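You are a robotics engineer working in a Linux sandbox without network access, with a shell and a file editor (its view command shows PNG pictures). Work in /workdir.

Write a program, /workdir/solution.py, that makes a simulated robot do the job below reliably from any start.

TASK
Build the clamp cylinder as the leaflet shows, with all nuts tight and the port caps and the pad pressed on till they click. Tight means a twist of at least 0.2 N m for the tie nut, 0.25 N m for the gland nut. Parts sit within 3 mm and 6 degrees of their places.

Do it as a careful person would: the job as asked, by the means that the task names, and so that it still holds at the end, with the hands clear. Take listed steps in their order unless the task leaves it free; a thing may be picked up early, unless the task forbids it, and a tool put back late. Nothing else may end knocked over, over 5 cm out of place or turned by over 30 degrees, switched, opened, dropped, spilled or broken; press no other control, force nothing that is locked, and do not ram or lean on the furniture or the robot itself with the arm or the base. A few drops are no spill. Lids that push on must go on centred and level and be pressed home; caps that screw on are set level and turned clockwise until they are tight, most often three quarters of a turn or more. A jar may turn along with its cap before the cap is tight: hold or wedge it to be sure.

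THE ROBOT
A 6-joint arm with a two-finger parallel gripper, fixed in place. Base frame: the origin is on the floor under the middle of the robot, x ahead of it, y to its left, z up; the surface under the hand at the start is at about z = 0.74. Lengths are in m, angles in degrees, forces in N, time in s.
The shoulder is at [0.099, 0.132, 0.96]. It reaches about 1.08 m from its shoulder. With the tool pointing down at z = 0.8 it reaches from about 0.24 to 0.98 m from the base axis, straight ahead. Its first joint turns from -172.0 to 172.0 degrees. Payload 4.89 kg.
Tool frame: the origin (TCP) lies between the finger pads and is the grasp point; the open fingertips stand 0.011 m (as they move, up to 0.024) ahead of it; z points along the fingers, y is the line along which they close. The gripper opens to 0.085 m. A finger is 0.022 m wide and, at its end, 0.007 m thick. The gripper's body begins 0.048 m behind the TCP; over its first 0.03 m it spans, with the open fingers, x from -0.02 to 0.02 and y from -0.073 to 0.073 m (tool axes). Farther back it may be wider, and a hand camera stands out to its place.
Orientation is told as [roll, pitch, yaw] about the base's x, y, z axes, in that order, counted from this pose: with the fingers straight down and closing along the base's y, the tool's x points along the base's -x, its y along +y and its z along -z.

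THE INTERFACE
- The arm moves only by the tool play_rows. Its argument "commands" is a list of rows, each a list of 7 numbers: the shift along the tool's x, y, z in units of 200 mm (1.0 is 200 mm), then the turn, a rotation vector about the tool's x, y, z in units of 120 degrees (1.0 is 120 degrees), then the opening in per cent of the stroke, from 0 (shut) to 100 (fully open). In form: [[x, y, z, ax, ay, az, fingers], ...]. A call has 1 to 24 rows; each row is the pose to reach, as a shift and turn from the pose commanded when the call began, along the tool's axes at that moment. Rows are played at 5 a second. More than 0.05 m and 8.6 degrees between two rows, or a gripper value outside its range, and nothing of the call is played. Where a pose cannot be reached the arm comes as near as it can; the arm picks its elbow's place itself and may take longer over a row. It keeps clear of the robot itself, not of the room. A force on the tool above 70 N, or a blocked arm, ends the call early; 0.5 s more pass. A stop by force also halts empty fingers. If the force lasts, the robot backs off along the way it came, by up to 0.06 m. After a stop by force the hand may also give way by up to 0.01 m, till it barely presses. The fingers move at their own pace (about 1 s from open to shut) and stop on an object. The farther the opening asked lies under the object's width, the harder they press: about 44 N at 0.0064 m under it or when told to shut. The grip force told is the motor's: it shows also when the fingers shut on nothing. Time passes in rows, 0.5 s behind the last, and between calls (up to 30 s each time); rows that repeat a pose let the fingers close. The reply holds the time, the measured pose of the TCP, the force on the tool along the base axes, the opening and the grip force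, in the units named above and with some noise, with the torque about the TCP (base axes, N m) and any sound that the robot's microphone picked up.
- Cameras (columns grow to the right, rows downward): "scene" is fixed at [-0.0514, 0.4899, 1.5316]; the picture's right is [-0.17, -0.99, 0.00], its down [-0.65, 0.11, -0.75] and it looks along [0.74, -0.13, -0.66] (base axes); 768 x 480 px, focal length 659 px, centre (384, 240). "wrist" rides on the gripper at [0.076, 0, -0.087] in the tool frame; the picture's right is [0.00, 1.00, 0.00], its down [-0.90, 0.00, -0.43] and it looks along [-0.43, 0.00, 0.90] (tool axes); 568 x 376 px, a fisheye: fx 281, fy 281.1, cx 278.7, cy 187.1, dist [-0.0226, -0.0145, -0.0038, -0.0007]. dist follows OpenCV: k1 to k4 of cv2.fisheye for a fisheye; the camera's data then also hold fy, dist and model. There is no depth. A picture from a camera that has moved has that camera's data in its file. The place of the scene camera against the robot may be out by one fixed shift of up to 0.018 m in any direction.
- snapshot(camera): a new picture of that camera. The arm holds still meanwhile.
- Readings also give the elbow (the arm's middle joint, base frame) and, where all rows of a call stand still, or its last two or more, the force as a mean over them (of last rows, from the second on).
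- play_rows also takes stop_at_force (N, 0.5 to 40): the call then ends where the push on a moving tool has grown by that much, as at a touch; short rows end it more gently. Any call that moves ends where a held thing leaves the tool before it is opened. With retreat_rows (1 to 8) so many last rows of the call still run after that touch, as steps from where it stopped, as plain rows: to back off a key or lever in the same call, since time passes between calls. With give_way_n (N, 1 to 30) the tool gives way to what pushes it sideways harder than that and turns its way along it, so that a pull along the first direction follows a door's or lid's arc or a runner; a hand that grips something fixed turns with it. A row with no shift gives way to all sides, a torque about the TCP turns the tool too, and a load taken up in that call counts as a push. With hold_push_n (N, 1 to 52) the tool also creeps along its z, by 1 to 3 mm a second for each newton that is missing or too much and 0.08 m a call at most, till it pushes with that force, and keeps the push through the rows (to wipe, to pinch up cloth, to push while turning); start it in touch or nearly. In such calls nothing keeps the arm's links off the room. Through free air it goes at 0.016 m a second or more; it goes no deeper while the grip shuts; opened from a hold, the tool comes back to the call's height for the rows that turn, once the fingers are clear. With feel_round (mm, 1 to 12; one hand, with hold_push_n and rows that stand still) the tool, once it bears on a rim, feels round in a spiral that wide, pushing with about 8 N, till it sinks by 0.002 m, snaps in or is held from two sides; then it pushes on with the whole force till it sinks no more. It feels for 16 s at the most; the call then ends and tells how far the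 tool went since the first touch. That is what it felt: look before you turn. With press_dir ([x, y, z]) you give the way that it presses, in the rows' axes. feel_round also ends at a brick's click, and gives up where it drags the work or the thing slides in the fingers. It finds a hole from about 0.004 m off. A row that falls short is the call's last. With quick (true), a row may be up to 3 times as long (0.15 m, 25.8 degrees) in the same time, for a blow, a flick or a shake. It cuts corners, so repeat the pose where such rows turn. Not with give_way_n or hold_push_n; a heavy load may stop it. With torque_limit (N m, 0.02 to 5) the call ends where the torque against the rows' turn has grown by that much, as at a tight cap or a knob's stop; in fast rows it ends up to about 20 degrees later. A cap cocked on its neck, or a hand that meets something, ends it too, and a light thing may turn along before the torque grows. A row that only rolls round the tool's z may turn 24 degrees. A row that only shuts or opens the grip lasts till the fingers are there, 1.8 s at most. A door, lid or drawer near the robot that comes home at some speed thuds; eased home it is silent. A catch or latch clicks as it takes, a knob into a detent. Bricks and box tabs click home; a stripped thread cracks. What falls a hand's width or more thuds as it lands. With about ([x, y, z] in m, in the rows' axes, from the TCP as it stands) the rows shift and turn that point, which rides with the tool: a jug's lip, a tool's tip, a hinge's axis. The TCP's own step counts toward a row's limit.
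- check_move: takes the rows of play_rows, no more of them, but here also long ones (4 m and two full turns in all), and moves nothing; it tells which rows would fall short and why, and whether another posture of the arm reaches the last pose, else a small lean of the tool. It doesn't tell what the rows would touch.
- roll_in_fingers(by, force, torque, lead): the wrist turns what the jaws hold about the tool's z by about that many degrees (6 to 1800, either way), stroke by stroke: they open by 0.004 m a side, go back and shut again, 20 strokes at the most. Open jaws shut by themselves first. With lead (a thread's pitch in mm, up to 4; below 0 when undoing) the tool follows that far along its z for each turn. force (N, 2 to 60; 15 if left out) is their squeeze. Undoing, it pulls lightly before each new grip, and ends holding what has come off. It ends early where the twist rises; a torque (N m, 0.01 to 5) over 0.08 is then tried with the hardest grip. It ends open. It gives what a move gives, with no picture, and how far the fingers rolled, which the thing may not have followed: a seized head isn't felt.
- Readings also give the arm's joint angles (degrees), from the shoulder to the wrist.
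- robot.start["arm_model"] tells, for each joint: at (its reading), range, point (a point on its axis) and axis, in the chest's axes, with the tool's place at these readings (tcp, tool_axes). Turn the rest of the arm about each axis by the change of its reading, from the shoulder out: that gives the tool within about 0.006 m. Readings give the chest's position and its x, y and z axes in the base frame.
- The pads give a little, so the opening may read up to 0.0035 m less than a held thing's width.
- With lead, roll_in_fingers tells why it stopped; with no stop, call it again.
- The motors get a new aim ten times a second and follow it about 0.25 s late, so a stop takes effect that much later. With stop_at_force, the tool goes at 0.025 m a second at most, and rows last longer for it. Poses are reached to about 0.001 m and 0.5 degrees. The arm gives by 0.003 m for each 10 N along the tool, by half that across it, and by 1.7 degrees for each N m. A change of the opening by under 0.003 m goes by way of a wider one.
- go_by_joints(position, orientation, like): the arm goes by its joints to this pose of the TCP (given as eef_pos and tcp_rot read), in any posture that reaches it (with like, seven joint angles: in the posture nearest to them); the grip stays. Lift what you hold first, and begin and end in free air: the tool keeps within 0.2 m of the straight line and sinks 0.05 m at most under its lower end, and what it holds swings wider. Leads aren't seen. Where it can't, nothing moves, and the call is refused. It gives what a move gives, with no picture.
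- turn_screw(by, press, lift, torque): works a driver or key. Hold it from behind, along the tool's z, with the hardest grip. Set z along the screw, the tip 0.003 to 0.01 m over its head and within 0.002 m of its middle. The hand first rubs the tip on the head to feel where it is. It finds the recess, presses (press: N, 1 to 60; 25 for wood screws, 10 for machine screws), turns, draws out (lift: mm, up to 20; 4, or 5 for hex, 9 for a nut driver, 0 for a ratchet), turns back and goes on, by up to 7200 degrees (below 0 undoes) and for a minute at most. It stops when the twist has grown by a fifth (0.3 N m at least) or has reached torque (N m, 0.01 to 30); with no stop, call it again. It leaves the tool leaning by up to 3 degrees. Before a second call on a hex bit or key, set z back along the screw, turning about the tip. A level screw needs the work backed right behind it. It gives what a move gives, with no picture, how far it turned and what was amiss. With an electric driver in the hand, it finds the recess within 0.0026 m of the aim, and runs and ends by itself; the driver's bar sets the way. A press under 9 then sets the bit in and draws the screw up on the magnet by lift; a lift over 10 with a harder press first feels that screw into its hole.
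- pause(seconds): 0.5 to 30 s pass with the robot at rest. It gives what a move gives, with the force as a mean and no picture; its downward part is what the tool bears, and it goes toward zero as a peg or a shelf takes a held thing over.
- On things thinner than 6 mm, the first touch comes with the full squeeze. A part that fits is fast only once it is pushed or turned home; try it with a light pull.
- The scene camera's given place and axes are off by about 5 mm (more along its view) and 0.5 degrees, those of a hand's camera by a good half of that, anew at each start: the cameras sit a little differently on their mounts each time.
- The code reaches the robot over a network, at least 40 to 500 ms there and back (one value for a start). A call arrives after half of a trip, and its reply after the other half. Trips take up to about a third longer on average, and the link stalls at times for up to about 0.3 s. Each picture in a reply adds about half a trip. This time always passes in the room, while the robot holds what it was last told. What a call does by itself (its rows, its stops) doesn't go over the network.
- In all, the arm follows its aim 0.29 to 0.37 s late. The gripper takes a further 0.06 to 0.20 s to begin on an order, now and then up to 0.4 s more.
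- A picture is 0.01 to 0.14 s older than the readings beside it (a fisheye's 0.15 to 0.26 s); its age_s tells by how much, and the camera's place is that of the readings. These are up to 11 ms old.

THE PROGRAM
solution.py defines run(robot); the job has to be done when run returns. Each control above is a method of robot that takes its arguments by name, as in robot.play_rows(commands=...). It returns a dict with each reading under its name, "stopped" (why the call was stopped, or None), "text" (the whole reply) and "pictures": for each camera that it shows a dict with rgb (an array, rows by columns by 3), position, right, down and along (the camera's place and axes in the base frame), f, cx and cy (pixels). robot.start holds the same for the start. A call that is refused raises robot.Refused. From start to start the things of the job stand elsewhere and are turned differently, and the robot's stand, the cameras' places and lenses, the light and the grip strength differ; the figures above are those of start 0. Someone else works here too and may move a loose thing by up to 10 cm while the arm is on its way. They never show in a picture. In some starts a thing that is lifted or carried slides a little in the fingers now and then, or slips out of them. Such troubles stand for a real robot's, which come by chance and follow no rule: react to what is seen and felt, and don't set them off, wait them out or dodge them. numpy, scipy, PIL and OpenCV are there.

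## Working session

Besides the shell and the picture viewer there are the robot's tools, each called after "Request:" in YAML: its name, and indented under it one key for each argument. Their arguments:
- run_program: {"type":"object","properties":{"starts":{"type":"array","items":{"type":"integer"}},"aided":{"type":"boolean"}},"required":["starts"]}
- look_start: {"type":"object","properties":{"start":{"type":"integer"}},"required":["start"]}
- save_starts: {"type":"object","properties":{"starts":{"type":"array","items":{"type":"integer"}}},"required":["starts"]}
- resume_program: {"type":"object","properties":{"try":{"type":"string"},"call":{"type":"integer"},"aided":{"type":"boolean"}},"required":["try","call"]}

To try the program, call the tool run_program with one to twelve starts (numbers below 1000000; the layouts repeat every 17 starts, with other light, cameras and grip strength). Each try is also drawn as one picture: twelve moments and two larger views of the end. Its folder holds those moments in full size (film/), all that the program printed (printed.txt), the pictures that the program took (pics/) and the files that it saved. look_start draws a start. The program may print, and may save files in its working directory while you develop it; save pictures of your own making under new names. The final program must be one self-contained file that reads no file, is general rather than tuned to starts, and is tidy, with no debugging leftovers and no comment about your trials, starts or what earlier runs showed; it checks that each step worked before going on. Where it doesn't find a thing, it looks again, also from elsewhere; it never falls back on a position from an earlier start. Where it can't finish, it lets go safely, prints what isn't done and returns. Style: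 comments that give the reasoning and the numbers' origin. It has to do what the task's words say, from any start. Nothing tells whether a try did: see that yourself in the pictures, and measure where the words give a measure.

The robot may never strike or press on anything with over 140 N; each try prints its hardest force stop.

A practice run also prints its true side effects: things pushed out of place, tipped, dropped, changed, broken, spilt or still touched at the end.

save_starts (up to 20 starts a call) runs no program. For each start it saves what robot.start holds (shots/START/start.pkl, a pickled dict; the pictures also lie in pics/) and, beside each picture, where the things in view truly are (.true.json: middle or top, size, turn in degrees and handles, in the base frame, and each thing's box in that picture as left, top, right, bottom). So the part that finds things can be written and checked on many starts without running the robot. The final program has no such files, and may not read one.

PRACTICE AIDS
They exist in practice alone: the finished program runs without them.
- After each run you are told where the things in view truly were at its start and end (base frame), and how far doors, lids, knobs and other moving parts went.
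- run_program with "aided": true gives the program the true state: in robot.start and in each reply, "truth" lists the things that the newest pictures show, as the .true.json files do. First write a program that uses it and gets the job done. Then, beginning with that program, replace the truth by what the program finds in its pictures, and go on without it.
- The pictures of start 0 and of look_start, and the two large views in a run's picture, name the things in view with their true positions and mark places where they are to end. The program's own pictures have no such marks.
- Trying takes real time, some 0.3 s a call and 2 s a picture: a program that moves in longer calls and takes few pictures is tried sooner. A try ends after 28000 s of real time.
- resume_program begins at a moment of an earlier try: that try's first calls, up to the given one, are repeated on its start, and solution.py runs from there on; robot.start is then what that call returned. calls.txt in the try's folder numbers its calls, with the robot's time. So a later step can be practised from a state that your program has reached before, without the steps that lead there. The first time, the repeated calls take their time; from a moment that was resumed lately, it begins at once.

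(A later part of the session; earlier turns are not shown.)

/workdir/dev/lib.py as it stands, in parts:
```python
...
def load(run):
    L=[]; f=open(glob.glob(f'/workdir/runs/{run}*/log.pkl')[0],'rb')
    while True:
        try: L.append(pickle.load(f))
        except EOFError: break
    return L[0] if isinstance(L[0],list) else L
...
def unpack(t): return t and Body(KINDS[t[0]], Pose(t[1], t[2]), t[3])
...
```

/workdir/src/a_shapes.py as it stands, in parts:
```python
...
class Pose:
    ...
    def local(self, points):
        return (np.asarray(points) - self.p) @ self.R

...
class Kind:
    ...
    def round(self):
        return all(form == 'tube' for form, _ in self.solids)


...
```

```bash
cd /workdir && sed -n 1,420p src/d_job.py
```

```text
# ------------------------------------------------------------------------------------------------ the leaflet

@dataclass(frozen=True)
class Thread:
    pitch: float  # mm
    turn: float   # degrees from the first touch until the nut is tight
    swing: float  # degrees that the hand can roll either way without meeting the piston rod or the wrist's end
    twist: float  # N m that the wrist has to show: what the job asks, and a margin for the sensor's noise


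@dataclass(frozen=True, eq=False)
class Place:
    """Where a part belongs; mm and degrees in the base's frame, whose x points to the blue port."""
    kind: Kind
    home: tuple                          # its foot when it is home
    entry: float                         # height at which its foot meets the first thing that it has to fit
    touch: float                         # height at which lowering it ends
    facings: tuple = (0, 90, 180, 270)   # bearings of the hand camera that leave room for the hand
    thread: Thread = None
    clicks: bool = False


# The leaflet's steps, with the heights as they were felt on the parts.  The stop ring is let go just over the
# barrel and slides down the rod: lower down, the palm would meet the rod's end.
TIE_THREAD, GLAND_THREAD = Thread(1.25, 2240, 60, 0.28), Thread(1.55, 1450, 120, 0.34)
LEAFLET = [[Place(BARREL, (0, 0, 26.3), 31.5, 26.3)],
           [Place(ROD, (0, 0, 31.9), 81, 31.9)],
           [Place(RING, (0, 0, 51.4), 157, 88)],
           [Place(HEAD, (0, 0, 76.9), 101, 77.2)],
           [Place(NUT, (i * TIE, j * TIE, 96.8), 105.5, 104.5, (45 * i * j, 45 * i * j + 180), TIE_THREAD)
            for i, j in CORNERS],
           [Place(BLUE_CAP, (76.2, 0, 29), 36.7, 30.3, (0,), clicks=True),
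            Place(RED_CAP, (-76.2, 0, 99.8), 108.3, 101.2, clicks=True)],
           [Place(BUSH, (0, 0, 95.3), 157, 95.3)],
           [Place(WIPER, (0, 0, 119), 157, 119)],
           [Place(GLAND, (0, 0, 104.2), 157, 109.8, thread=GLAND_THREAD)],
           [Place(PAD, (0, 0, 148.4), 157, 149, clicks=True)]]


# ------------------------------------------------------------------------------------------------ the job

BENCH_Z = 0.74
HOVER = 60 * MM     # over a grasp: the fingertips clear every part, and the camera sees the one below them
OVERLOOK = 0.195    # height of the TCP over the bench at which the fingertips clear the finished cylinder
CONVINCING = 0.3    # see agreement()
TRIES = 8


class Job:
    def __init__(self, robot):
        self.robot = robot
        self.arm = Arm(robot)
        self.mount = Pose(np.zeros(3), np.eye(3))
        self.base = self.bench = None
        self.loose = []    # parts on the bench
        self.placed = {}   # the part at each place that is done
        self.held = None   # the part in the fingers, in the tool frame
        self.surveys = 0

    @property
    def mounted(self):
        return [self.base, *self.placed.values()]

    @property
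    def bodies(self):
        return self.loose + self.mounted

    @property
    def carried(self):
        return Body(self.held.kind, self.arm.pose @ self.held.pose)

    def height(self, body):
        """Of its foot over the bench, in mm."""
        return self.base.pose.local(body.pose.p)[2] / MM

    def at(self, place, height=None):
        """The part on its place, at home or at this height.  The head's port points away from the base's."""
        foot = np.r_[place.home[:2], place.home[2] if height is None else height] * MM
        return Body(place.kind, self.base.pose @ upright(foot, np.pi))

    # ---- looking

    def look(self, camera='wrist'):
        picture = self.robot.snapshot(camera=camera)['pictures'][camera]
        return View(picture, self.arm.gap, self.mount) if camera == 'wrist' else View(picture)

    def viewpoint(self, target, roll, height, lean=0.0, ahead=20 * DEG):
        """A pose with the TCP at this height in which the camera sees the target so far ahead of the tool's axis."""
        pose = self.arm.rolled(target, -Z, roll)
        pose = Pose(pose.p, pose.R @ turn(Y * -lean))
        ray = pose.R @ turn(Y * -ahead) @ Z
        eye = pose.R @ CAMERA.p
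        return self.within_reach(Pose(target + ray * (height + eye[2] - target[2]) / ray[2] - eye, pose.R))

    def within_reach(self, pose):
        """The pose, drawn in towards the robot as far as needed."""
        for _ in range(60):
            if self.arm.links(pose) is not None:
                break
            pose = pose.shifted(10 * MM * unit((self.arm.shoulder - pose.p) * [1, 1, 0]))
        return pose

    def base_sightings(self):
        """Where the base may be: as the scene camera shows it, or else as the hand camera does on a sweep."""
        scene = self.look('scene')
        middle = scene.on_level(scene.centre, BENCH_Z)
        yield from find_standing([scene], BASE, middle, 0.45, count=6)[:2]
        for shift in sorted(lattice(X, Y, 0.25, 0.25), key=np.linalg.norm):
            pose = self.viewpoint(middle + shift, 0, BENCH_Z + 0.3, ahead=12 * DEG)
            self.arm.play(self.arm.line(self.arm.aim, pose) + [pose], STROKE)  # falling short does no harm here
            yield from find_standing([self.look()], BASE, middle + shift, 0.25, count=6)[:1]

    def find_base(self):
        """Finds the base, and calibrates the hand camera on it from four sides."""
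        for rough in self.base_sightings():
            poses = [self.viewpoint(rough.pose.p + Z * 0.04, roll * DEG, BENCH_Z + 0.175, lean * DEG)
                     for roll, lean in ((-120, 0), (-40, 15), (40, -15), (120, 0))]
            above = poses[0].shifted(Z * 0.125)
            self.arm.go(above, opening=STROKE)
            found = find_standing([self.look()], BASE, rough.pose.p, 0.06, count=3)
            if not found or found[0].score < CONVINCING:
                continue
            views = []
            for pose in poses:
                self.arm.go(pose)
                views.append(self.look())
            mount, base = calibrate(views, found[0])
            note('base', mm(base.pose.p), round(rough.score, 2), round(found[0].score, 2), round(base.score, 2))
            if base.score > CONVINCING:
                self.mount, self.base, self.bench = mount, base, Bench(base.pose.p)
                self.bench.learn(views, [base])
                return
            self.arm.go(above)
        raise Trouble('the base is nowhere to be seen')

    def survey(self):
        """Finds the parts on the bench from four places over it.  The next survey looks from another side."""
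        side = bearing(self.base.pose.R[:, 1]) + (0, 60, -60)[self.surveys % 3] * DEG
        self.surveys += 1
        views = []
        for x, y in ((-0.22, -0.03), (-0.22, 0.2), (0.22, 0.2), (0.22, -0.03)):
            target = self.base.pose.world([x, y, 0])
            roll = wrap(bearing(self.arm.rolled(target, -Z, 0).R[:, 0]) - side)
            self.travel(self.viewpoint(target, roll, BENCH_Z + 0.3, ahead=12 * DEG), STROKE)
            views.append(self.look())
        wanted = Counter(place.kind for step in LEAFLET for place in step if place not in self.placed)
        found = [body for kind in wanted
                 for body in find_standing(views, kind, self.base.pose.world([0, 0.07, 0]), 0.5, self.mounted)]
        self.loose = []
        for body in sorted(found, key=lambda body: -body.score):
            apart = all(np.linalg.norm(body.pose.p - other.pose.p) > 20 * MM for other in self.bodies)
            if body.score > CONVINCING and wanted[body.kind] and apart:
                wanted[body.kind] -= 1
                self.loose.append(body)
        note('survey', [(b.kind.name, round(float(b.score), 2)) for b in self.loose][-2:], 'missing', [k.name for k in +wanted])
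        self.bench.learn(views, self.bodies)

    def confirm(self, part, leeway):
        """Looks whether a part is still where it was seen, and notes its place more exactly."""
        views = [self.look()]
        near = best_shift(views, part, lattice(X, Y, 8 * MM, MM), self.bodies)
        others = [body for body in self.bodies if body is not part]
        seen = fit(views, near, (3, 3, 0, 0, 0, 0 if part.kind.round else 3), others)
        note('confirm', part.kind.name, mm(seen.pose.p - part.pose.p), round(seen.score, 2), round(colour_share(views, seen, others), 2))
        if (seen.score < CONVINCING or colour_share(views, seen, others) < 0.3
                or np.linalg.norm(seen.pose.p - part.pose.p) > leeway):
            raise Trouble('it is no longer where it was seen')
        part.pose = seen.pose

    def find_at(self, place):
        """The part, if it is seen at its place or anywhere on the way down to it."""
        over = self.grasp_of(self.at(place), self.facing(place), 0)
        self.travel(over.shifted(Z * (self.base.pose.p[2] + OVERLOOK - over.p[2])))
        views = [self.look()]
        others = [self.base] + [body for where, body in self.placed.items() if where is not place]
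        doubt = (1.5, 1.5, 2, 0, 0, 0 if place.kind.round else 2)
        part = fit(views, self.at(place), doubt, others)
        if part.score < 0.4:
            on_the_way = max((self.at(place, z) for z in np.arange(place.home[2], place.entry + 2, 1.5)),
                             key=lambda body: agreement(views, body, others))
            part = max(part, fit(views, on_the_way, doubt, others), key=lambda body: body.score)
        note('find_at', place.kind.name, mm(self.base.pose.local(part.pose.p)), round(part.score, 2), round(colour_share(views, part, others), 2))
        return part if part.score > CONVINCING else None

    def is_home(self, part, place):
        """Within 2.5 mm: the job allows 3, and the pictures are good to about 1."""
        return part is not None and np.linalg.norm(part.pose.p - self.at(place).pose.p) < 2.5 * MM

    # ---- carrying

    def room(self, pose, opening):
        """The margin that the arm, the hand and the held part keep from all things at this pose; -1 out of reach."""
        links = self.arm.links(pose)
        if links is None:
            return -1
        points = [links, pose.world(hand_points(round(opening, 3)))]
        if self.held:
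            points.append((pose @ self.held.pose).world(edge_points(self.held.kind, 5 * MM)[0]))
        return self.bench.room(np.vstack(points))

    def travel(self, goal, opening=None):
        """Up, across on the lowest level that is clear, and down to the goal."""
        start = self.arm.aim
        if np.linalg.norm((goal.p - start.p)[:2]) < 5 * MM and np.linalg.norm(turn_of(start.R.T @ goal.R)) < 5 * DEG:
            return self.arm.go(goal, opening=opening)
        width = self.arm.gap if opening is None else opening
        self.bench.build(self.bodies)
        for level in np.arange(max(start.p[2], goal.p[2]), max(start.p[2], goal.p[2], BENCH_Z + 0.35) + MM, 10 * MM):
            a, b = (self.within_reach(pose.shifted(Z * (level - pose.p[2]))) for pose in (start, goal))
            if all(self.room(pose, width) >= 12 * MM for pose in self.arm.line(a, b, 15 * MM)):
                break
        if np.linalg.norm(a.p - start.p) > MM:
            self.arm.go(a)
        self.arm.go(*[b] * int(np.linalg.norm(b.p - goal.p) > MM), goal, opening=opening)

    def grasp_of(self, part, facing, lean):
        """The tool's pose on a standing part, with the camera at this bearing and the fingers leaning from it."""
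        axes = turn(Z * (facing + np.pi)) @ DOWN @ turn(Y * -lean)
        # A leaning finger's lower corner (11 mm from its middle) has to stay 2 mm over the bench.
        tips = part.pose.p + Z * max(part.kind.tips, 2 * MM + 11 * MM * abs(np.sin(lean)))
        tips = tips - heading(facing) * 7 * MM * np.sin(lean)
        return Pose(tips - axes[:, 2] * tip_reach(part.kind.width), axes)

    def facing(self, place):
        """The bearing of the camera at this place that keeps the wrist nearest to the middle of its range."""
        facings = bearing(self.base.pose.R[:, 0]) + np.array(place.facings) * DEG
        return min(facings, key=lambda facing: abs(self.arm.roll(self.grasp_of(self.at(place), facing, 0))))

    def plan_grasp(self, part, place):
        """The facing, lean and opening that leave the most room, with as little lean and roll as can be."""
        self.bench.build([body for body in self.bodies if body is not part])
        best = -np.inf, None
        for lean in np.array([0, 12, 20, 27, 34, 41]) * DEG:
            for facing, spare in product(np.arange(0, 360, 15) * DEG, (16 * MM, 8 * MM)):
                grasp = self.grasp_of(part, facing, lean)
                if self.arm.links(grasp.shifted(Z * HOVER)) is None:
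                    continue
                room = min(self.room(grasp, part.kind.width + spare), 12.5 * MM)
                merit = room / MM + spare / MM / 4 - 1.5 * abs(self.arm.roll(grasp))
                if not part.kind.round and not lean:
                    # The head goes on in one way only, and hangs level if the fingers close in line with its port.
                    if abs(self.arm.roll(self.at(place).pose @ part.pose.inverse() @ grasp)) > ROLL_LIMIT - 15 * DEG:
                        continue
                    merit += 4 * abs(grasp.R[:, 1] @ part.pose.R[:, 0])
                if room > 0 and merit > best[0]:
                    best = merit, (facing, lean, part.kind.width + spare)
            if best[1]:
                return best[1]
        raise Trouble('there is no room for the fingers')

    def close_on(self, part, facing, lean):
        """From over the part: feels down round it, makes sure that it is between the fingers, and grips it."""
        grasp = self.grasp_of(part, facing, lean)
        self.arm.go_exactly(grasp.shifted(Z * (self.arm.aim.p[2] - grasp.p[2] - 8 * MM)))
        if self.arm.feel(grasp.p - self.arm.aim.p, 5, 4.5 * MM):
            raise Trouble('the fingers met something on the way down')
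        self.confirm(part, 3.5 * MM)
        self.arm.grip(0)
        # The pads give, so the gap may read up to 3.5 mm under the part's width.
        if not -4.5 * MM < self.arm.gap - part.kind.width < 2.5 * MM:
            raise Trouble(f'the fingers shut to {self.arm.gap / MM:.0f} mm')
        self.arm.bite = self.arm.gap
        self.held = Body(part.kind, self.arm.pose.inverse() @ part.pose)
        self.held.pose.p[1] = 0  # the fingers centre what they grip

    def take(self, place):
        """Picks up a part for this place, with the fingers straight down."""
        for _ in range(TRIES):
            parts = [body for body in self.loose if body.kind is place.kind]
            try:
                if not parts:
                    raise Trouble('it is not to be seen on the bench')
                part = min(parts, key=lambda body: np.linalg.norm(body.pose.p - self.arm.shoulder))
                facing, lean, opening = self.plan_grasp(part, place)
                self.travel(self.grasp_of(part, facing, lean).shifted(Z * HOVER), opening)
                self.confirm(part, 7 * MM)
                self.close_on(part, facing, lean)
                self.loose.remove(part)
                if not lean:
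                    return
                self.set_down()
            except Trouble as trouble:
                print(f'{place.kind.name}: {trouble}; looking again')
                note('TROUBLE', trouble)
                self.release(place.kind)
                self.survey()
        raise Failure(f'the {place.kind.name} could not be picked up')

    def set_down(self):
        """Stands the held part on the nearest free spot where the fingers can take it from straight above."""
        kind, now = self.held.kind, self.arm.aim @ self.held.pose
        level = self.arm.aim.turned(swing(now.R[:, 2], Z), now.p)
        self.bench.build(self.bodies)
        spots = np.r_[now.p[:2], self.base.pose.p[2]] + lattice(X, Y, 0.3, 15 * MM)
        ring = np.vstack([heading(np.arange(16) * 22.5 * DEG) * r * (kind.width / 2 + 22 * MM) for r in (0.3, 0.65, 1)])
        for spot in sorted(spots, key=lambda spot: np.linalg.norm(spot - now.p)):
            goal = level.shifted(spot - now.p)
            if (self.arm.links(self.arm.rolled(spot + Z * 0.16, -Z, 0)) is not None
                    and self.bench.room(spot + ring) >= 12 * MM and self.room(goal, kind.width + 10 * MM) >= 5 * MM):
                break
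        else:
            raise Trouble('there is no free spot to set it down')
        self.travel(goal.shifted(Z * 20 * MM))
        self.arm.feel(-Z * 26 * MM, 4, 2 * MM)
        part = self.carried
        self.loose.append(Body(kind, upright([*part.pose.p[:2], self.base.pose.p[2]], bearing(part.pose.R[:, 0]))))
        self.release(kind)

    def release(self, kind):
        """Opens the fingers round a part of this kind, and lifts them off it."""
        self.held = None
        if self.arm.opening < kind.width + 5 * MM:
            self.arm.grip(kind.width + 10 * MM)
        if self.arm.aim.p[2] < BENCH_Z + 0.25:
            self.arm.go(self.within_reach(self.arm.aim.shifted(Z * (kind.height - kind.tips + 20 * MM))))

    def has_slid(self):
        """Looks whether the part still sits in the fingers as it was gripped."""
        views, axes, part = [self.look()], self.arm.pose.R, self.carried
        spin = 0 if part.kind.round else 3
        near = best_shift(views, part, np.arange(-12, 12.5)[:, None] * MM * axes[:, 0], self.bodies)
        seen = fit(views, near, (2, 1, 0, 0, 0, spin), self.bodies, axes)
        shift = (seen.pose.p - part.pose.p) @ axes
        note('in hand', mm(shift), round(seen.score, 2))
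        if seen.score < CONVINCING or abs(shift[0]) > 1.6 * MM:
            return True
        self.held = Body(part.kind, self.arm.pose.inverse() @ seen.pose.shifted(-0.5 * shift[0] * axes[:, 0]))
        return False

    def first_facing(self, place):
        """A nut is put on with the wrist rolled back, ready for the first stroke."""
        return self.facing(place) + (place.thread.swing * DEG if place.thread else 0)

    def holding_at(self, place, height):
        """The tool's pose that has the held part on its place at this height."""
        goal = self.at(place, height).pose
        tool = goal @ self.held.pose.inverse()
        if place.kind.round:
            tool = tool.turned(Z * (self.first_facing(place) - bearing(tool.R[:, 0])), goal.p)
        return tool

    def bring(self, place):
        """Carries the held part to just over its place."""
        self.travel(self.holding_at(place, place.entry + 16))
        if self.has_slid():
            self.set_down()
            raise Trouble('it has slid in the fingers')
        self.arm.go_exactly(self.holding_at(place, place.entry + 4))

    # ---- fitting

    def lower(self, place):
        """Lowers the held part till it bears.  If it stops on a rim, feels round for the way in."""
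        end = place.touch - (0 if place.kind is RING else 7)
        for feel_round in (False, True):
            if feel_round:
                self.arm.play([self.arm.aim] * 2, hold_push_n=10, feel_round=3)
            self.arm.feel(Z * (end - self.height(self.carried)) * MM, 6)
            if self.height(self.carried) < place.touch + 2.5:
                return
        raise Trouble(f'it sticks {self.height(self.carried) - place.touch:.0f} mm too high')

    def is_fast(self):
        """Whether the held part stands a light pull."""
        self.arm.relax()
        fast = self.arm.feel(Z * 5 * MM, 4, 0.7 * MM)
        self.arm.relax()
        return fast

    def press(self, place):
        """Presses till it clicks.  The arm gives, so that each 4 mm add about 7 N."""
        self.arm.sounds = ''
        self.lower(place)
        for _ in range(5):
            if 'snap' in self.arm.sounds:
                break
            self.arm.feel(-Z * 4 * MM, 15, 0.5 * MM)
        if 'snap' not in self.arm.sounds and not self.is_fast():
            raise Trouble('it does not click')
        self.arm.relax()

    def on_nut(self, place, left, rolled):
        """The tool on a nut that has so many degrees left to go, rolled to one end of its swing (-1 or 1)."""
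        nut = self.at(place, place.home[2] + place.thread.pitch * max(left, 0) / 360)
        return self.grasp_of(nut, self.facing(place) - rolled * place.thread.swing * DEG, 0)

    def screw(self, place):
        """Starts a nut on its thread, and runs it down to a good half turn short of its seat."""
        thread, wide = place.thread, place.kind.width + 7 * MM
        stroke = 2 * thread.swing
        self.lower(place)
        self.arm.relax()
        self.arm.feel(-Z * 2 * MM, 10, MM)
        start, axis = self.arm.aim, self.carried.pose.p
        poses = [start.turned(-Z * angle * DEG, axis) for angle in np.arange(8, stroke + 1, 8)]
        if self.arm.play(poses + poses[-1:], torque_limit=0.15):
            self.arm.go(start)
            raise Trouble('it binds at the start of its thread')
        if not self.is_fast():
            raise Trouble('its thread has not caught')
        left = min(thread.turn - stroke, (self.height(self.carried) - place.home[2]) / thread.pitch * 360)
        self.held = None
        self.arm.grip(wide)
        self.arm.go_exactly(self.on_nut(place, left, 1))
        while left - stroke > 200:
            # A light grip (2 to 3 mm under the width) would slip before the thread came to harm.
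            self.arm.regrip(self.on_nut(place, left - stroke / 2, -1), wide, place.kind.width - 4 * MM)
            if self.arm.roll_by(stroke * DEG, 23.9 * DEG, torque_limit=0.15):
                break
            left -= stroke

    def install(self, place):
        """Puts a part on its place, whatever happens to it on the way."""
        resting = None
        for _ in range(TRIES):
            fixed = not (place.thread or place.clicks)
            try:
                if resting:
```

```bash
cd /workdir && sed -n 420,520p src/d_job.py; cat dev/wrap.py dev/full.py dev/lib.py dev/sheet.py dev/slides.py mk.sh dev/s.sh; ls runs | tail -30
```

```text
                if resting:
                    self.travel(self.grasp_of(resting, self.first_facing(place), 0).shifted(Z * HOVER),
                                place.kind.width + 10 * MM)
                    self.close_on(resting, self.first_facing(place), 0)
                else:
                    if not self.held:
                        self.take(place)
                    self.bring(place)
                (self.screw if place.thread else self.press if place.clicks else self.lower)(place)
                fixed = True
            except Trouble as trouble:
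                print(f'{place.kind.name}: {trouble}')
                note('TROUBLE', trouble)
                resting = None
                if self.lift_off(place):
                    continue
            self.release(place.kind)
            resting = self.find_at(place)
            if fixed and resting and (place.thread or self.is_home(resting, place)):
                self.placed[place] = self.at(place)
                return
            if not resting:
                self.survey()
        raise Failure(f'the {place.kind.name} would not go on')

    def lift_off(self, place):
        """After a trouble: whether the part is still in the fingers, and has come up clear of its place."""
        if not self.held:
            return False
        try:
            self.arm.play([self.arm.aim] * 2)
            rise = place.entry + 10 - self.height(self.carried)
            return rise < 0 or not self.arm.feel(Z * rise * MM, 12, 3 * MM)
        except Trouble:
            return False

    def do_up(self, place, twist):
        """Turns a nut on slowly till the wrist shows this twist, and returns by how many degrees."""
        wide, stroke, turned = place.kind.width + 7 * MM, 2 * place.thread.swing * DEG, 0.0
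        grasp = self.on_nut(place, 100, -1)
        self.travel(grasp.shifted(Z * (place.kind.height + 12 * MM)), wide)
        self.arm.go_exactly(grasp.shifted(Z * (place.kind.height + 2 * MM)))
        if self.arm.feel(grasp.p - self.arm.aim.p, 6, 3 * MM):
            raise Trouble('the fingers met something on the way down')
        while turned < place.thread.turn * DEG:
            self.arm.regrip(grasp, wide, 0)
            if abs(self.arm.gap - place.kind.width) > 4 * MM:
                raise Trouble('it is not between the fingers')
            # The arm follows 0.3 s late: at 1.5 degrees a row it goes on by only 2 degrees after a stop.
            stopped = self.arm.roll_by(stroke, 1.5 * DEG, torque_limit=twist)
            turned += self.arm.roll(self.arm.pose) - self.arm.roll(grasp)
            if stopped and self.hold_twist(twist):
                self.release(place.kind)
                note('did up', round(turned / DEG, 1))
                return turned / DEG
        raise Trouble('it turns on and on')

    def hold_twist(self, twist):
        """After a stop the wrist springs back; turns on in small steps till it shows the twist at rest."""
        for _ in range(15):
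            self.arm.roll_by(0.6 * DEG, 0.3 * DEG)
            if self.arm.reading['ft_torque'][2] > twist:
                return True
        return False

    def tighten(self, places):
        """Snug first, so that the head stays level; then round after round till no nut turns any further."""
        twist = places[0].thread.twist
        for round_ in range(TRIES):
            try:
                turns = [self.do_up(place, twist if round_ else twist / 2) for place in places]
                if round_ and max(turns) < 8:
                    break
            except Trouble as trouble:
                print(f'{places[0].kind.name}: {trouble}')
                note('TROUBLE', trouble)
                self.release(places[0].kind)
        else:
            raise Failure(f'a {places[0].kind.name} does not get tight')
        for place in places:
            if not self.is_home(self.find_at(place), place):
                raise Failure(f'a {place.kind.name} is tight before it is home')

    def build(self):
        self.find_base()
        self.survey()
        for step in LEAFLET:
            for place in step:
                self.install(place)
            if step[0].thread:
                self.tighten(step)


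# ---- development harness (not part of the final program)
import pickle, time, os, sys
REC = None
class Rec:
    def __init__(s, robot):
        global REC
        REC = s
        s.r = robot; s.start = robot.start; s.Refused = robot.Refused; s.n = 0; s.np = 0; s.cap = 2000; s.log = open('log.pkl', 'wb'); s.truth = None; s.f = open('trace.txt', 'w'); s.t0 = time.time(); s.t = robot.start.get('t', 0); s.last = {k: v for k, v in s.start.items() if k not in ('pictures', 'truth')}; s.job = None
    def __getattr__(s, name):
        def f(**kw):
            if s.t > s.cap: raise Failure('dev time cap')
            r = getattr(s.r, name)(**kw); s.n += 1
            if name == 'snapshot':
                print(s.n, 'snap', s.np, file=s.f, flush=True); s.keep(dict(pic=r['pictures'][kw['camera']], n=s.n, read=s.last, truth=r.get('truth'), state=state_of(s.job) if s.job and s.job.base else None))
            else:
                s.last = {k: v for k, v in r.items() if k not in ('pictures', 'truth')}; s.t = r.get('t', s.t)
                known = ('t:', 'eef_pos', 'tcp_rot', 'force:', 'mean force', 'ft_torque', 'finger_gap', 'gripper_force', 'joint angles', 'elbow', 'joints allow', 'chest')
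                extra = ' | '.join(l for l in r['text'].splitlines() if not l.startswith(known))
                extra = extra.replace('the force on the tool changed by as much as was asked', 'FORCE').split("; the commanded pose now lies")[0] + ''.join(' | ' + l for l in r['text'].splitlines() if 'sound' in l)
                o = ' '.join(f'{k[:9]}={v}' for k, v in kw.items() if k != 'commands')
                j = s.job; p = np.array(r['eef_pos'])
                if j and j.base:
                    ro, pi, ya = np.array(r['tcp_rot']) * DEG
                    tool = Pose(p, turn(Z * ya) @ turn(Y * pi) @ turn(X * ro) @ DOWN)
                    p = ('foot', mm(j.base.pose.local((tool @ j.held.pose).p))) if j.held else ('tcp', mm(j.base.pose.local(p)))
                    F, T = (np.round(np.array(v) @ j.base.pose.R, 2).tolist() for v in (r.get('mean force', r.get('force')), r['ft_torque']))
                    F = np.round(F, 1).tolist()
                else: p = ('', mm(p)); F = T = ''
                print(s.n, 't%.0f/%.0f' % (s.t, time.time() - s.t0), name[:4], len(kw.get('commands', [])), o, *p, r.get('tcp_rot'), 'F', F, 'T', T, 'g', mm(r.get('finger_gap')), round(r.get('gripper_force')), extra, file=s.f, flush=True)
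            return r
        return f
    def keep(s, d):
        pickle.dump(d, s.log); s.log.flush(); s.np += 1
        if d['truth'] and s.job and s.job.base:
            s.truth = d['truth']
def note(*a):
    print('   #', *a, file=REC.f, flush=True)
def mm(v): return np.round(np.asarray(v) * 1000, 1).tolist()
def pack(b): return b and (b.kind.name, b.pose.p.copy(), b.pose.R.copy(), b.score)
def unpack(t): return t and Body({k.name: k for k in PARTS + [BASE]}[t[0]], Pose(t[1], t[2]), t[3])
def state_of(j):
    return dict(mount=(j.mount.p, j.mount.R), loose=[pack(b) for b in j.loose], mounted=[pack(b) for b in j.mounted], held=pack(j.held))
def true_nuts(j,tag=''):
    j.robot.snapshot(camera='wrist'); T=j.robot.truth
    t=min((t for t in T if 'nut' in t['name']),key=lambda t:np.linalg.norm((t['centre']-j.arm.pose.p)[:2]))
    note('true',tag,t['yaw'],t['centre'][2],'tool',j.arm.reading['tcp_rot'][2],'T',j.arm.reading['ft_torque'][2],'gap',mm(j.arm.gap))
class Dev(Job):
    def hold_twist(self,twist):
        true_nuts(self,'stop'); r=Job.hold_twist(self,twist); true_nuts(self,'held %s'%r); return r
def strip(j):
    for place in (LEAFLET[4][0], LEAFLET[8][0]):
        note('STRIP TEST', place.kind.name)
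        wide=place.kind.width+7*MM; grasp=j.on_nut(place,0,-1)
        j.travel(grasp.shifted(Z*0.06),wide); j.arm.go_exactly(grasp.shifted(Z*0.03)); j.arm.go_exactly(grasp); j.arm.grip(0); j.arm.sounds=''
        for k in range(30):
            j.arm.roll_by(1*DEG if k<10 else 3*DEG,0.5*DEG); true_nuts(j,'strip')
            if j.arm.sounds: break
        j.release(place.kind); j.find_at(place)
def run(robot):
    r=Rec(robot); j=Dev(r); r.job=j
    try:
        j.build(); print('DONE', round(r.t), 's', r.n, 'calls')
        if os.getcwd().endswith(('start3','start4','start6','start8')): strip(j)
    except (Trouble, Failure) as e:
        print('FAILED',e); r.cap=1e9; j.look(); j.look('scene')
import glob,pickle,time,json,sys
exec(''.join(open(f).read() for f in sorted(glob.glob('/workdir/src/*.py'))))
def mm(v): return np.round(np.asarray(v) * 1000, 1).tolist()
class Fake:
    def __init__(s,n=0): s.start=pickle.load(open(f'/workdir/shots/{n}/start.pkl','rb'))
def note(*a): print('   #',*a)
def load(run):
    L=[]; f=open(glob.glob(f'/workdir/runs/{run}*/log.pkl')[0],'rb')
    while True:
        try: L.append(pickle.load(f))
        except EOFError: break
    return L[0] if isinstance(L[0],list) else L
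KINDS={k.name:k for k in PARTS+[BASE]}
def unpack(t): return t and Body(KINDS[t[0]], Pose(t[1], t[2]), t[3])
def view_of(e,mount=None): return View(e['pic'],e['read']['finger_gap'],mount or Pose(*e['state']['mount']))
def job_at(L,i,n):
    """A Job as it was at picture i (bench map from all high pictures before)."""
    j=Job(Fake(n)); st=L[i]['state']; j.mount=Pose(*st['mount']); j.loose=[unpack(t) for t in st['loose']]
    m=[unpack(t) for t in st['mounted']]; j.base=m[0]; j.placed=dict(zip([p for s in LEAFLET for p in s],m[1:])); j.held=unpack(st['held'])
    j.bench=Bench(j.base.pose.p); j.bench.learn([view_of(e,j.mount) for e in L[2:10]],j.bodies)
    return j
import sys,pickle,cv2,numpy as np
exec(open('/workdir/dev/lib.py').read()); L=load(sys.argv[1])
idx=[int(a) for a in sys.argv[2].split(',')]
x0,y0,x1,y1,s=[float(a) for a in sys.argv[3].split(',')] if len(sys.argv)>3 else (0,0,568,376,1)
ims=[]
for i in idx:
    im=cv2.resize(np.asarray(L[i]['pic']['rgb'])[int(y0):int(y1),int(x0):int(x1),::-1],None,fx=s,fy=s,interpolation=cv2.INTER_CUBIC).copy()
    cv2.putText(im,str(i),(4,16),0,0.5,(0,255,255),1); ims.append(im)
n=max(1,min(len(ims),1300//ims[0].shape[1]))
while len(ims)%n: ims.append(ims[0]*0)
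cv2.imwrite('/workdir/v/a.png',np.vstack([np.hstack(ims[i:i+n]) for i in range(0,len(ims),n)]))
exec(open('/workdir/dev/lib.py').read())
NAMES={'barrel':'cylinder barrel','head':'cylinder head','blue port cap':'port cap','red port cap':'port cap'}
def tool_of(e):
    ro,pi,ya=np.array(e['read']['tcp_rot'])*DEG
    return Pose(np.array(e['read']['eef_pos']),turn(Z*ya)@turn(Y*pi)@turn(X*ro)@DOWN)
if __name__=='__main__':
  for run in sys.argv[1:]:
    L=load(run); ref=None; out=[]
    for i,e in enumerate(L):
        if not e['state'] or not e['truth']: continue
        h=e['state']['held']
        if not h: ref=e; continue
        name=NAMES.get(h[0],h[0])
        def rel(e):
            T=tool_of(e); c=[t for t in e['truth'] if t['name']==name]
            if not c: return None,None
            t=min(c,key=lambda t:np.linalg.norm(np.array(t['centre'])-T.p)); return T.local(t['centre']),t['tilt']
        a,_=rel(ref); b,tilt=rel(e)
        if a is None or b is None: continue
        lean=np.degrees(np.arccos(-tool_of(e).R[2,2]))
        if np.linalg.norm((b-a)[[0,2]])>0.0017 or abs(tilt-lean)>2.5: out.append(f'{i} {h[0]} {mm(b-a)} tilt {tilt} lean {lean:.0f}')
    print(run,'grip',max(e['read']['gripper_force'] for e in L),*out[:12],sep='\n   ')
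#!/bin/bash
cd /workdir; cat src/*.py dev/wrap.py dev/$1.py > solution.py; python3 -m py_compile solution.py
short(){ sed -E 's/stopped in row ([0-9]+): /r\1 /; s/the twist at the wrist rose to the torque asked for/TWIST/; s/fingers rolled/rolled/; s/ \| strokes//; s/; the commanded pose is now the measured one//' | cut -c1-${1:-230}; }
006_start0
006_start10
006_start16
006_start5
007_start0
008_start0
009_start0
010_start0
011_start0
011_start1
011_start2
011_start5
012_start2
013_start2
014_start3
014_start4
014_start6
014_start7
014_start8
014_start9
015_start10
015_start11
015_start12
015_start13
015_start14
015_start15
015_start3
015_start4
015_start6
015_start8
```

View /workdir/start0/pics/000_scene.png

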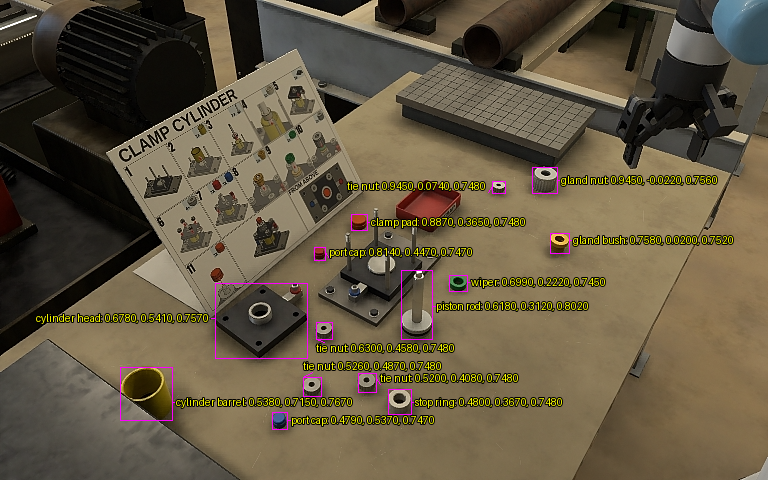

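```bash
cd /workdir && source dev/s.sh; grep -n "true\|did up\|TWIST\|twist at" runs/015_start10/trace.txt | short 170 | sed -n 1,90p
```

```text
358:   # true stop -153.0 0.844 tool -10.4 T -0.03 gap 25.5
375:   # true held False -162.0 0.844 tool -18.9 T 0.12 gap 25.5
379:   # true stop -161.0 0.844 tool -3.9 T -0.11 gap 23.9
386:   # true held True -164.0 0.844 tool -6.6 T 0.15 gap 23.9
389:   # did up 404.8
402:   # true stop -100.0 0.845 tool -1.7 T -0.03 gap 25.7
419:   # true held False -109.0 0.845 tool -10.3 T 0.14 gap 25.7
423:   # true stop -109.0 0.845 tool 4.2 T -0.1 gap 24.0
440:   # true held False -117.0 0.845 tool -4.3 T 0.14 gap 24.0
444:   # true stop -131.0 0.845 tool -18.8 T -0.05 gap 24.0
450:   # true held True -133.0 0.845 tool -20.6 T 0.15 gap 24.0
453:   # did up 181.2
471:   # true stop 9.0 0.845 tool 76.8 T -0.18 gap 24.2
484:   # true held True 3.0 0.845 tool 70.9 T 0.17 gap 24.2
487:   # did up 267.7
501:   # true stop 177.0 0.845 tool 48.3 T -0.05 gap 25.3
506:   # true held True 175.0 0.845 tool 47.0 T 0.17 gap 25.3
509:   # did up 176.4
518:   # true stop -162.0 0.844 tool -6.0 T -0.05 gap 23.8
522:   # true held True -162.0 0.844 tool -6.5 T 0.29 gap 24.4
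525:   # did up 21.0
539:   # true stop 143.0 0.845 tool -15.6 T -0.12 gap 24.0
548:   # true held True 139.0 0.845 tool -19.5 T 0.29 gap 24.0
551:   # did up 150.2
562:   # true stop -36.0 0.844 tool -14.1 T 0.0 gap 24.2
568:   # true held True -37.0 0.844 tool -16.1 T 0.3 gap 24.2
571:   # did up 119.2
582:   # true stop 122.0 0.845 tool 7.7 T -0.05 gap 24.5
588:   # true held True 121.0 0.845 tool 6.1 T 0.33 gap 24.5
591:   # did up 97.3
600:   # true stop -162.0 0.844 tool -6.0 T -0.09 gap 24.1
604:   # true held True -162.0 0.844 tool -6.5 T 0.31 gap 24.7
607:   # did up 21.1
621:   # true stop 85.0 0.845 tool -28.6 T -0.03 gap 24.0
627:   # true held True 84.0 0.845 tool -30.1 T 0.29 gap 24.3
630:   # did up 163.7
641:   # true stop -42.0 0.844 tool 24.6 T -0.11 gap 24.2
647:   # true held True -43.0 0.844 tool 22.9 T 0.29 gap 24.5
650:   # did up 80.4
658:   # true stop 100.0 0.845 tool 77.0 T -0.12 gap 24.1
675:   # true held False 94.0 0.845 tool 68.8 T 0.21 gap 24.3
681:   # true stop 91.0 0.845 tool 22.8 T -0.1 gap 24.0
689:   # true held True 90.0 0.845 tool 19.9 T 0.32 gap 24.2
692:   # did up 110.2
700:   # true stop -162.0 0.844 tool -5.9 T -0.08 gap 23.9
704:   # true held True -162.0 0.844 tool -6.4 T 0.37 gap 24.4
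707:   # did up 20.9
717:   # true stop 67.0 0.845 tool -1.5 T -0.11 gap 23.9
731:   # true held True 62.0 0.845 tool -8.0 T 0.3 gap 24.3
734:   # did up 16.6
745:   # true stop -44.0 0.844 tool 22.8 T -0.09 gap 23.9
750:   # true held True -44.0 0.844 tool 21.5 T 0.33 gap 24.4
753:   # did up 82.3
763:   # true stop 88.0 0.844 tool 64.3 T -0.01 gap 24.1
772:   # true held True 85.0 0.844 tool 60.6 T 0.3 gap 24.4
775:   # did up 40.7
785:   # true stop -162.0 0.844 tool -5.8 T -0.08 gap 24.5
789:   # true held True -162.0 0.844 tool -6.3 T 0.3 gap 24.5
792:   # did up 20.8
800:   # true stop 61.0 0.845 tool -7.5 T -0.09 gap 23.8
809:   # true held True 58.0 0.845 tool -11.0 T 0.31 gap 24.4
812:   # did up 22.6
821:   # true stop -45.0 0.844 tool 66.5 T -0.05 gap 24.7
825:   # true held True -45.0 0.844 tool 66.0 T 0.29 gap 24.4
828:   # did up 38.6
837:   # true stop 83.0 0.844 tool 104.0 T -0.07 gap 24.2
842:   # true held True 82.0 0.844 tool 102.5 T 0.29 gap 24.4
845:   # did up 1.1
853:   # true stop -162.0 0.844 tool -5.9 T -0.04 gap 23.9
858:   # true held True -162.0 0.844 tool -6.8 T 0.32 gap 24.4
861:   # did up 21.0
870:   # true stop 58.0 0.845 tool -10.6 T -0.1 gap 24.2
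877:   # true held True 56.0 0.845 tool -13.2 T 0.29 gap 24.5
880:   # did up 25.6
889:   # true stop -45.0 0.844 tool 66.2 T -0.09 gap 23.9
894:   # true held True -46.0 0.844 tool 65.1 T 0.31 gap 24.5
897:   # did up 38.8
905:   # true stop 82.0 0.844 tool 102.7 T -0.05 gap 23.9
914:   # true held True 79.0 0.844 tool 99.2 T 0.31 gap 24.4
917:   # did up 2.4
925:   # true stop -162.0 0.844 tool -5.8 T -0.05 gap 24.2
930:   # true held True -162.0 0.844 tool -6.7 T 0.36 gap 24.3
933:   # did up 20.8
942:   # true stop 55.0 0.845 tool -13.6 T -0.09 gap 24.1
957:   # true held True 50.0 0.845 tool -20.6 T 0.29 gap 24.3
960:   # did up 28.6
969:   # true stop -46.0 0.844 tool 65.4 T -0.03 gap 24.0
983:   # true held True -48.0 0.844 tool 59.0 T 0.29 gap 24.6
986:   # did up 39.6
995:   # true stop 79.0 0.844 tool 100.3 T -0.05 gap 23.8
```

```bash
cd /workdir && for r in runs/015_*; do echo $r $(grep "did up" $r/trace.txt | awk '{print $4}' | tr '\n' ' '); done; grep -h TROUBLE runs/015_*/trace.txt | sort | uniq -c
```

```text
runs/015_start10 404.8 181.2 267.7 176.4 21.0 150.2 119.2 97.3 21.1 163.7 80.4 110.2 20.9 16.6 82.3 40.7 20.8 22.6 38.6 1.1 21.0 25.6 38.8 2.4 20.8 28.6 39.6 4.8 20.6 35.1 42.5 7.0
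runs/015_start11 457.2 173.4 255.0 207.3 13.8 33.3 32.1 23.2 14.3 29.4 5.3 28.1 14.3 78.8 2.5 6.8 14.3 6.0 5.0 1.2 14.2 7.5 7.0 2.0 14.3 8.2 7.5 2.6 14.1 9.5 7.9 3.1
runs/015_start12 365.9 120.2 251.4 236.9 2.9 148.4 54.7 75.8 2.5 40.4 9.0 1.6 2.8 18.7 9.1 0.1 2.5 26.1 9.6 -0.1 2.2 0.6 10.5 4.5 2.6 0.6 11.9 4.1 2.4 -0.1 12.2
runs/015_start13
runs/015_start14 345.1 137.4 290.2 213.5 20.7 116.1 56.2 35.4 20.7 39.4 -0.1 22.7 20.3 17.8 0.0 15.4 20.7 24.9 -0.1 17.8 20.6 0.8 -0.3 19.3 20.4 0.6 0.2 19.6 20.3
runs/015_start15
runs/015_start3
runs/015_start4
runs/015_start6
runs/015_start8 428.0 133.2 261.6 240.0 26.3 140.8 39.9 66.9 26.5 64.9 27.4 7.7 26.3 57.1 30.2 4.0 26.0 39.9 31.1 8.8 26.3 3.0 35.5 10.0 26.3 3.4 1.7 12.1 25.7
      6    # TROUBLE it has slid in the fingers
      3    # TROUBLE it is no longer where it was seen
     21    # TROUBLE it is not to be seen on the bench
      8    # TROUBLE it slipped out of the fingers
      1    # TROUBLE its thread has not caught
      1    # TROUBLE the fingers shut to 0 mm
      2    # TROUBLE there is no room for the fingers
```

```bash
cd /workdir && for r in 015_start4 015_start6 015_start15; do echo $r; cat runs/$r/printed.txt | head -14; done; cat > dev/lying.py <<'EOF'
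exec(open('/workdir/dev/lib.py').read())
for run in sys.argv[1:]:
    L=load(run); seen={}
    for i,e in enumerate(L):
        if not e['state'] or not e['truth']: continue
        base=unpack(e['state']['mounted'][0]).pose
        for t in e['truth']:
            if t.get('tilt',0)>30 and not e['state']['held']:
                seen.setdefault((t['name'],tuple(np.round(base.local(t['centre']),2)),t['tilt']),[]).append(i)
    for k,v in seen.items(): print(run,k,v[:10])
EOF
python3 dev/lying.py 015_start4 015_start6 015_start15 014_start3 014_start4 014_start6 014_start7 014_start8 014_start9
```

```text
015_start4
barrel: it has slid in the fingers
piston rod: it has slid in the fingers
tie nut: it is no longer where it was seen; looking again
tie nut: its thread has not caught
tie nut: it has slid in the fingers
tie nut: it slipped out of the fingers; looking again
tie nut: the fingers shut to 0 mm; looking again
tie nut: there is no room for the fingers; looking again
tie nut: it has slid in the fingers
tie nut: it slipped out of the fingers
tie nut: it has slid in the fingers
tie nut: it has slid in the fingers
tie nut: it slipped out of the fingers
tie nut: it is not to be seen on the bench; looking again
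015_start6
stop ring: it slipped out of the fingers
tie nut: it slipped out of the fingers
tie nut: it slipped out of the fingers
tie nut: it is not to be seen on the bench; looking again
tie nut: it is not to be seen on the bench; looking again
tie nut: it is not to be seen on the bench; looking again
tie nut: it is not to be seen on the bench; looking again
tie nut: it is not to be seen on the bench; looking again
tie nut: it is not to be seen on the bench; looking again
tie nut: it is not to be seen on the bench; looking again
tie nut: it is not to be seen on the bench; looking again
FAILED the tie nut could not be picked up
015_start15
barrel: it slipped out of the fingers
tie nut: it is no longer where it was seen; looking again
tie nut: it slipped out of the fingers; looking again
tie nut: it is not to be seen on the bench; looking again
tie nut: it is not to be seen on the bench; looking again
tie nut: it is not to be seen on the bench; looking again
tie nut: it is not to be seen on the bench; looking again
tie nut: it is not to be seen on the bench; looking again
tie nut: it is not to be seen on the bench; looking again
FAILED the tie nut could not be picked up
015_start4 ('tie nut', (np.float64(-0.21), np.float64(-0.15), np.float64(0.01)), 180) [71, 72, 73, 74, 75, 76]
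015_start4 ('tie nut', (np.float64(-0.21), np.float64(-0.16), np.float64(0.01)), 180) [77, 78, 79, 80, 81, 82, 83, 84, 85, 86]
015_start4 ('tie nut', (np.float64(-0.22), np.float64(0.06), np.float64(0.01)), 180) [87, 88]
015_start4 ('tie nut', (np.float64(0.13), np.float64(-0.1), np.float64(0.01)), 180) [90, 91, 92, 93, 94, 95, 96]
015_start4 ('tie nut', (np.float64(0.2), np.float64(-0.1), np.float64(0.01)), 180) [97, 98, 99, 100, 101, 102, 103]
015_start4 ('tie nut', (np.float64(0.1), np.float64(-0.11), np.float64(0.01)), 180) [105, 106, 107, 108, 109, 110, 111, 113, 114, 115]
015_start4 ('tie nut', (np.float64(-0.19), np.float64(-0.16), np.float64(0.01)), 90) [120, 121, 122, 123, 124, 125, 126, 127, 128, 129]
015_start6 ('tie nut', (np.float64(0.04), np.float64(0.13), np.float64(0.01)), 90) [39, 40, 41, 42, 43, 44, 45, 47, 48, 49]
015_start15 ('tie nut', (np.float64(0.01), np.float64(-0.08), np.float64(0.01)), 90) [53, 54, 55, 56, 57, 58, 59, 60, 61, 62]
014_start8 ('cylinder barrel', (np.float64(0.06), np.float64(0.12), np.float64(0.03)), 180) [17, 18, 19, 20, 21, 22, 23]
014_start8 ('cylinder barrel', (np.float64(-0.0), np.float64(0.0), np.float64(0.05)), 180) [25, 26, 27, 29, 30, 31, 33, 34, 35, 37]
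```

```bash
cd /workdir && source dev/s.sh; for r in runs/015_start4 runs/015_start6 runs/015_start15 runs/014_start8; do echo == $r; grep -B2 "TROUBLE it slipped" $r/trace.txt | short 200; done
```

```text
== runs/015_start4
397 t856/1297 play 2  tcp [-230.0, -111.0, 29.1] [0.1, -19.8, 60.1] F [0.0, 0.1, 0.2] T [0.02, 0.01, 0.01] g 23.8 31 
398 t858/1299 play 3  foot [-233.8, -118.0, 50.2] [0.2, -19.8, 60.1] F [0.0, -0.3, 0.4] T [0.04, 0.04, 0.0] g 0.0 17 
   # TROUBLE it slipped out of the fingers
--
494 t1042/1528 play 2  tcp [129.7, -97.8, 29.1] [-0.2, 0.3, 59.8] F [-0.2, -0.0, 0.0] T [0.03, -0.03, -0.02] g 26.0 31 
495 t1044/1530 play 4  foot [130.0, -96.3, 119.6] [-0.3, 0.4, 59.8] F [-0.1, -0.3, -0.4] T [-0.0, 0.01, 0.0] g 0.2 16 heard: thud
   # TROUBLE it slipped out of the fingers
--
574 t1194/1706 play 2  tcp [103.5, -113.3, 28.8] [-0.2, -0.1, 60.1] F [-0.1, 0.2, 0.2] T [-0.02, 0.02, -0.02] g 25.3 30 
575 t1196/1708 play 4  foot [102.7, -113.6, 121.6] [-0.2, -0.1, 60.1] F [0.8, 0.0, -0.3] T [-0.03, -0.02, -0.01] g 0.1 24 heard: thud
   # TROUBLE it slipped out of the fingers
== runs/015_start6
57 t136/312 play 2  tcp [336.3, -125.6, 26.2] [0.0, 0.1, 89.8] F [-0.1, -0.2, -0.1] T [0.01, 0.04, -0.03] g 31.9 42 
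58 t139/315 play 5  foot [335.2, -125.4, 172.5] [0.0, 0.1, 89.8] F [0.7, 0.3, -0.6] T [0.0, 0.0, -0.02] g 0.0 26 r5 the held thing left the tool
   # TROUBLE it slipped out of the fingers
--
169 t392/728 play 2  tcp [36.0, 161.2, 28.5] [-0.1, 0.0, 60.1] F [0.1, -0.3, 0.2] T [0.02, -0.01, 0.0] g 24.8 43 
170 t394/732 play 5  foot [36.3, 162.3, 171.8] [-0.1, 0.0, 60.1] F [-0.7, 0.0, 0.2] T [0.01, -0.0, -0.05] g 0.1 35 r5 the held thing left the tool
   # TROUBLE it slipped out of the fingers
--
245 t570/969 play 4  foot [-352.9, 206.6, 122.8] [0.1, 0.0, 30.0] F [-0.3, -0.7, 0.6] T [-0.01, 0.0, 0.01] g 25.5 43 
246 t573/972 play 21  foot [-245.0, 148.6, 121.8] [0.0, 0.0, 85.8] F [0.5, -0.1, 0.4] T [0.05, 0.09, -0.01] g 0.2 35 heard: thud | r9 the held thing left the tool
   # TROUBLE it slipped out of the fingers
== runs/015_start15
27 t78/186 play 2  tcp [85.5, 267.7, 48.8] [0.2, 0.0, 0.1] F [-0.1, 0.0, 0.2] T [-0.05, 0.04, -0.02] g 57.9 24 
28 t81/190 play 4  foot [88.6, 268.5, 126.9] [0.1, 0.0, 0.1] F [-0.6, -0.2, -0.1] T [-0.01, -0.02, 0.0] g 0.0 20 r4 the held thing left the tool
   # TROUBLE it slipped out of the fingers
--
305 t678/1031 play 2  tcp [18.7, -107.7, 29.7] [0.1, -27.1, -59.9] F [-0.1, -0.1, -0.1] T [0.01, 0.02, 0.02] g 24.2 25 
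306 t680/1033 play 3  foot [12.8, -104.9, 62.6] [0.1, -27.1, -59.9] F [0.6, 0.1, -0.4] T [0.0, 0.04, 0.01] g 0.2 6 
   # TROUBLE it slipped out of the fingers
== runs/014_start8
43 t109/182 play 2  tcp [214.9, 31.4, 49.9] [-0.1, -0.1, 60.0] F [-0.2, -0.1, -0.0] T [0.04, 0.05, -0.01] g 57.4 25 
44 t111/185 play 4  foot [217.9, 29.2, 131.9] [0.0, -0.1, 60.0] F [-0.7, -0.5, -0.3] T [-0.02, -0.01, 0.0] g 0.0 17 heard: thud | r4 the held thing left the tool
   # TROUBLE it slipped out of the fingers
--
202 t414/647 play 5  foot [-0.3, 236.1, 171.7] [-0.2, 0.2, 30.0] F [0.3, -0.0, 0.4] T [0.02, -0.0, -0.02] g 25.9 25 
203 t416/650 play 14  foot [-27.3, 55.2, 168.9] [-0.1, 0.6, 80.5] F [-1.1, 0.3, -1.1] T [-0.01, -0.01, -0.02] g 0.0 20 heard: thud | r9 the held thing left the tool
   # TROUBLE it slipped out of the fingers
```

```bash
cd /workdir && python3 dev/sheet.py 015_start4 120,121,122,123 && cp v/a.png v/b.png && python3 dev/sheet.py 015_start15 53,54,55,56
```

```text
(no output)
```

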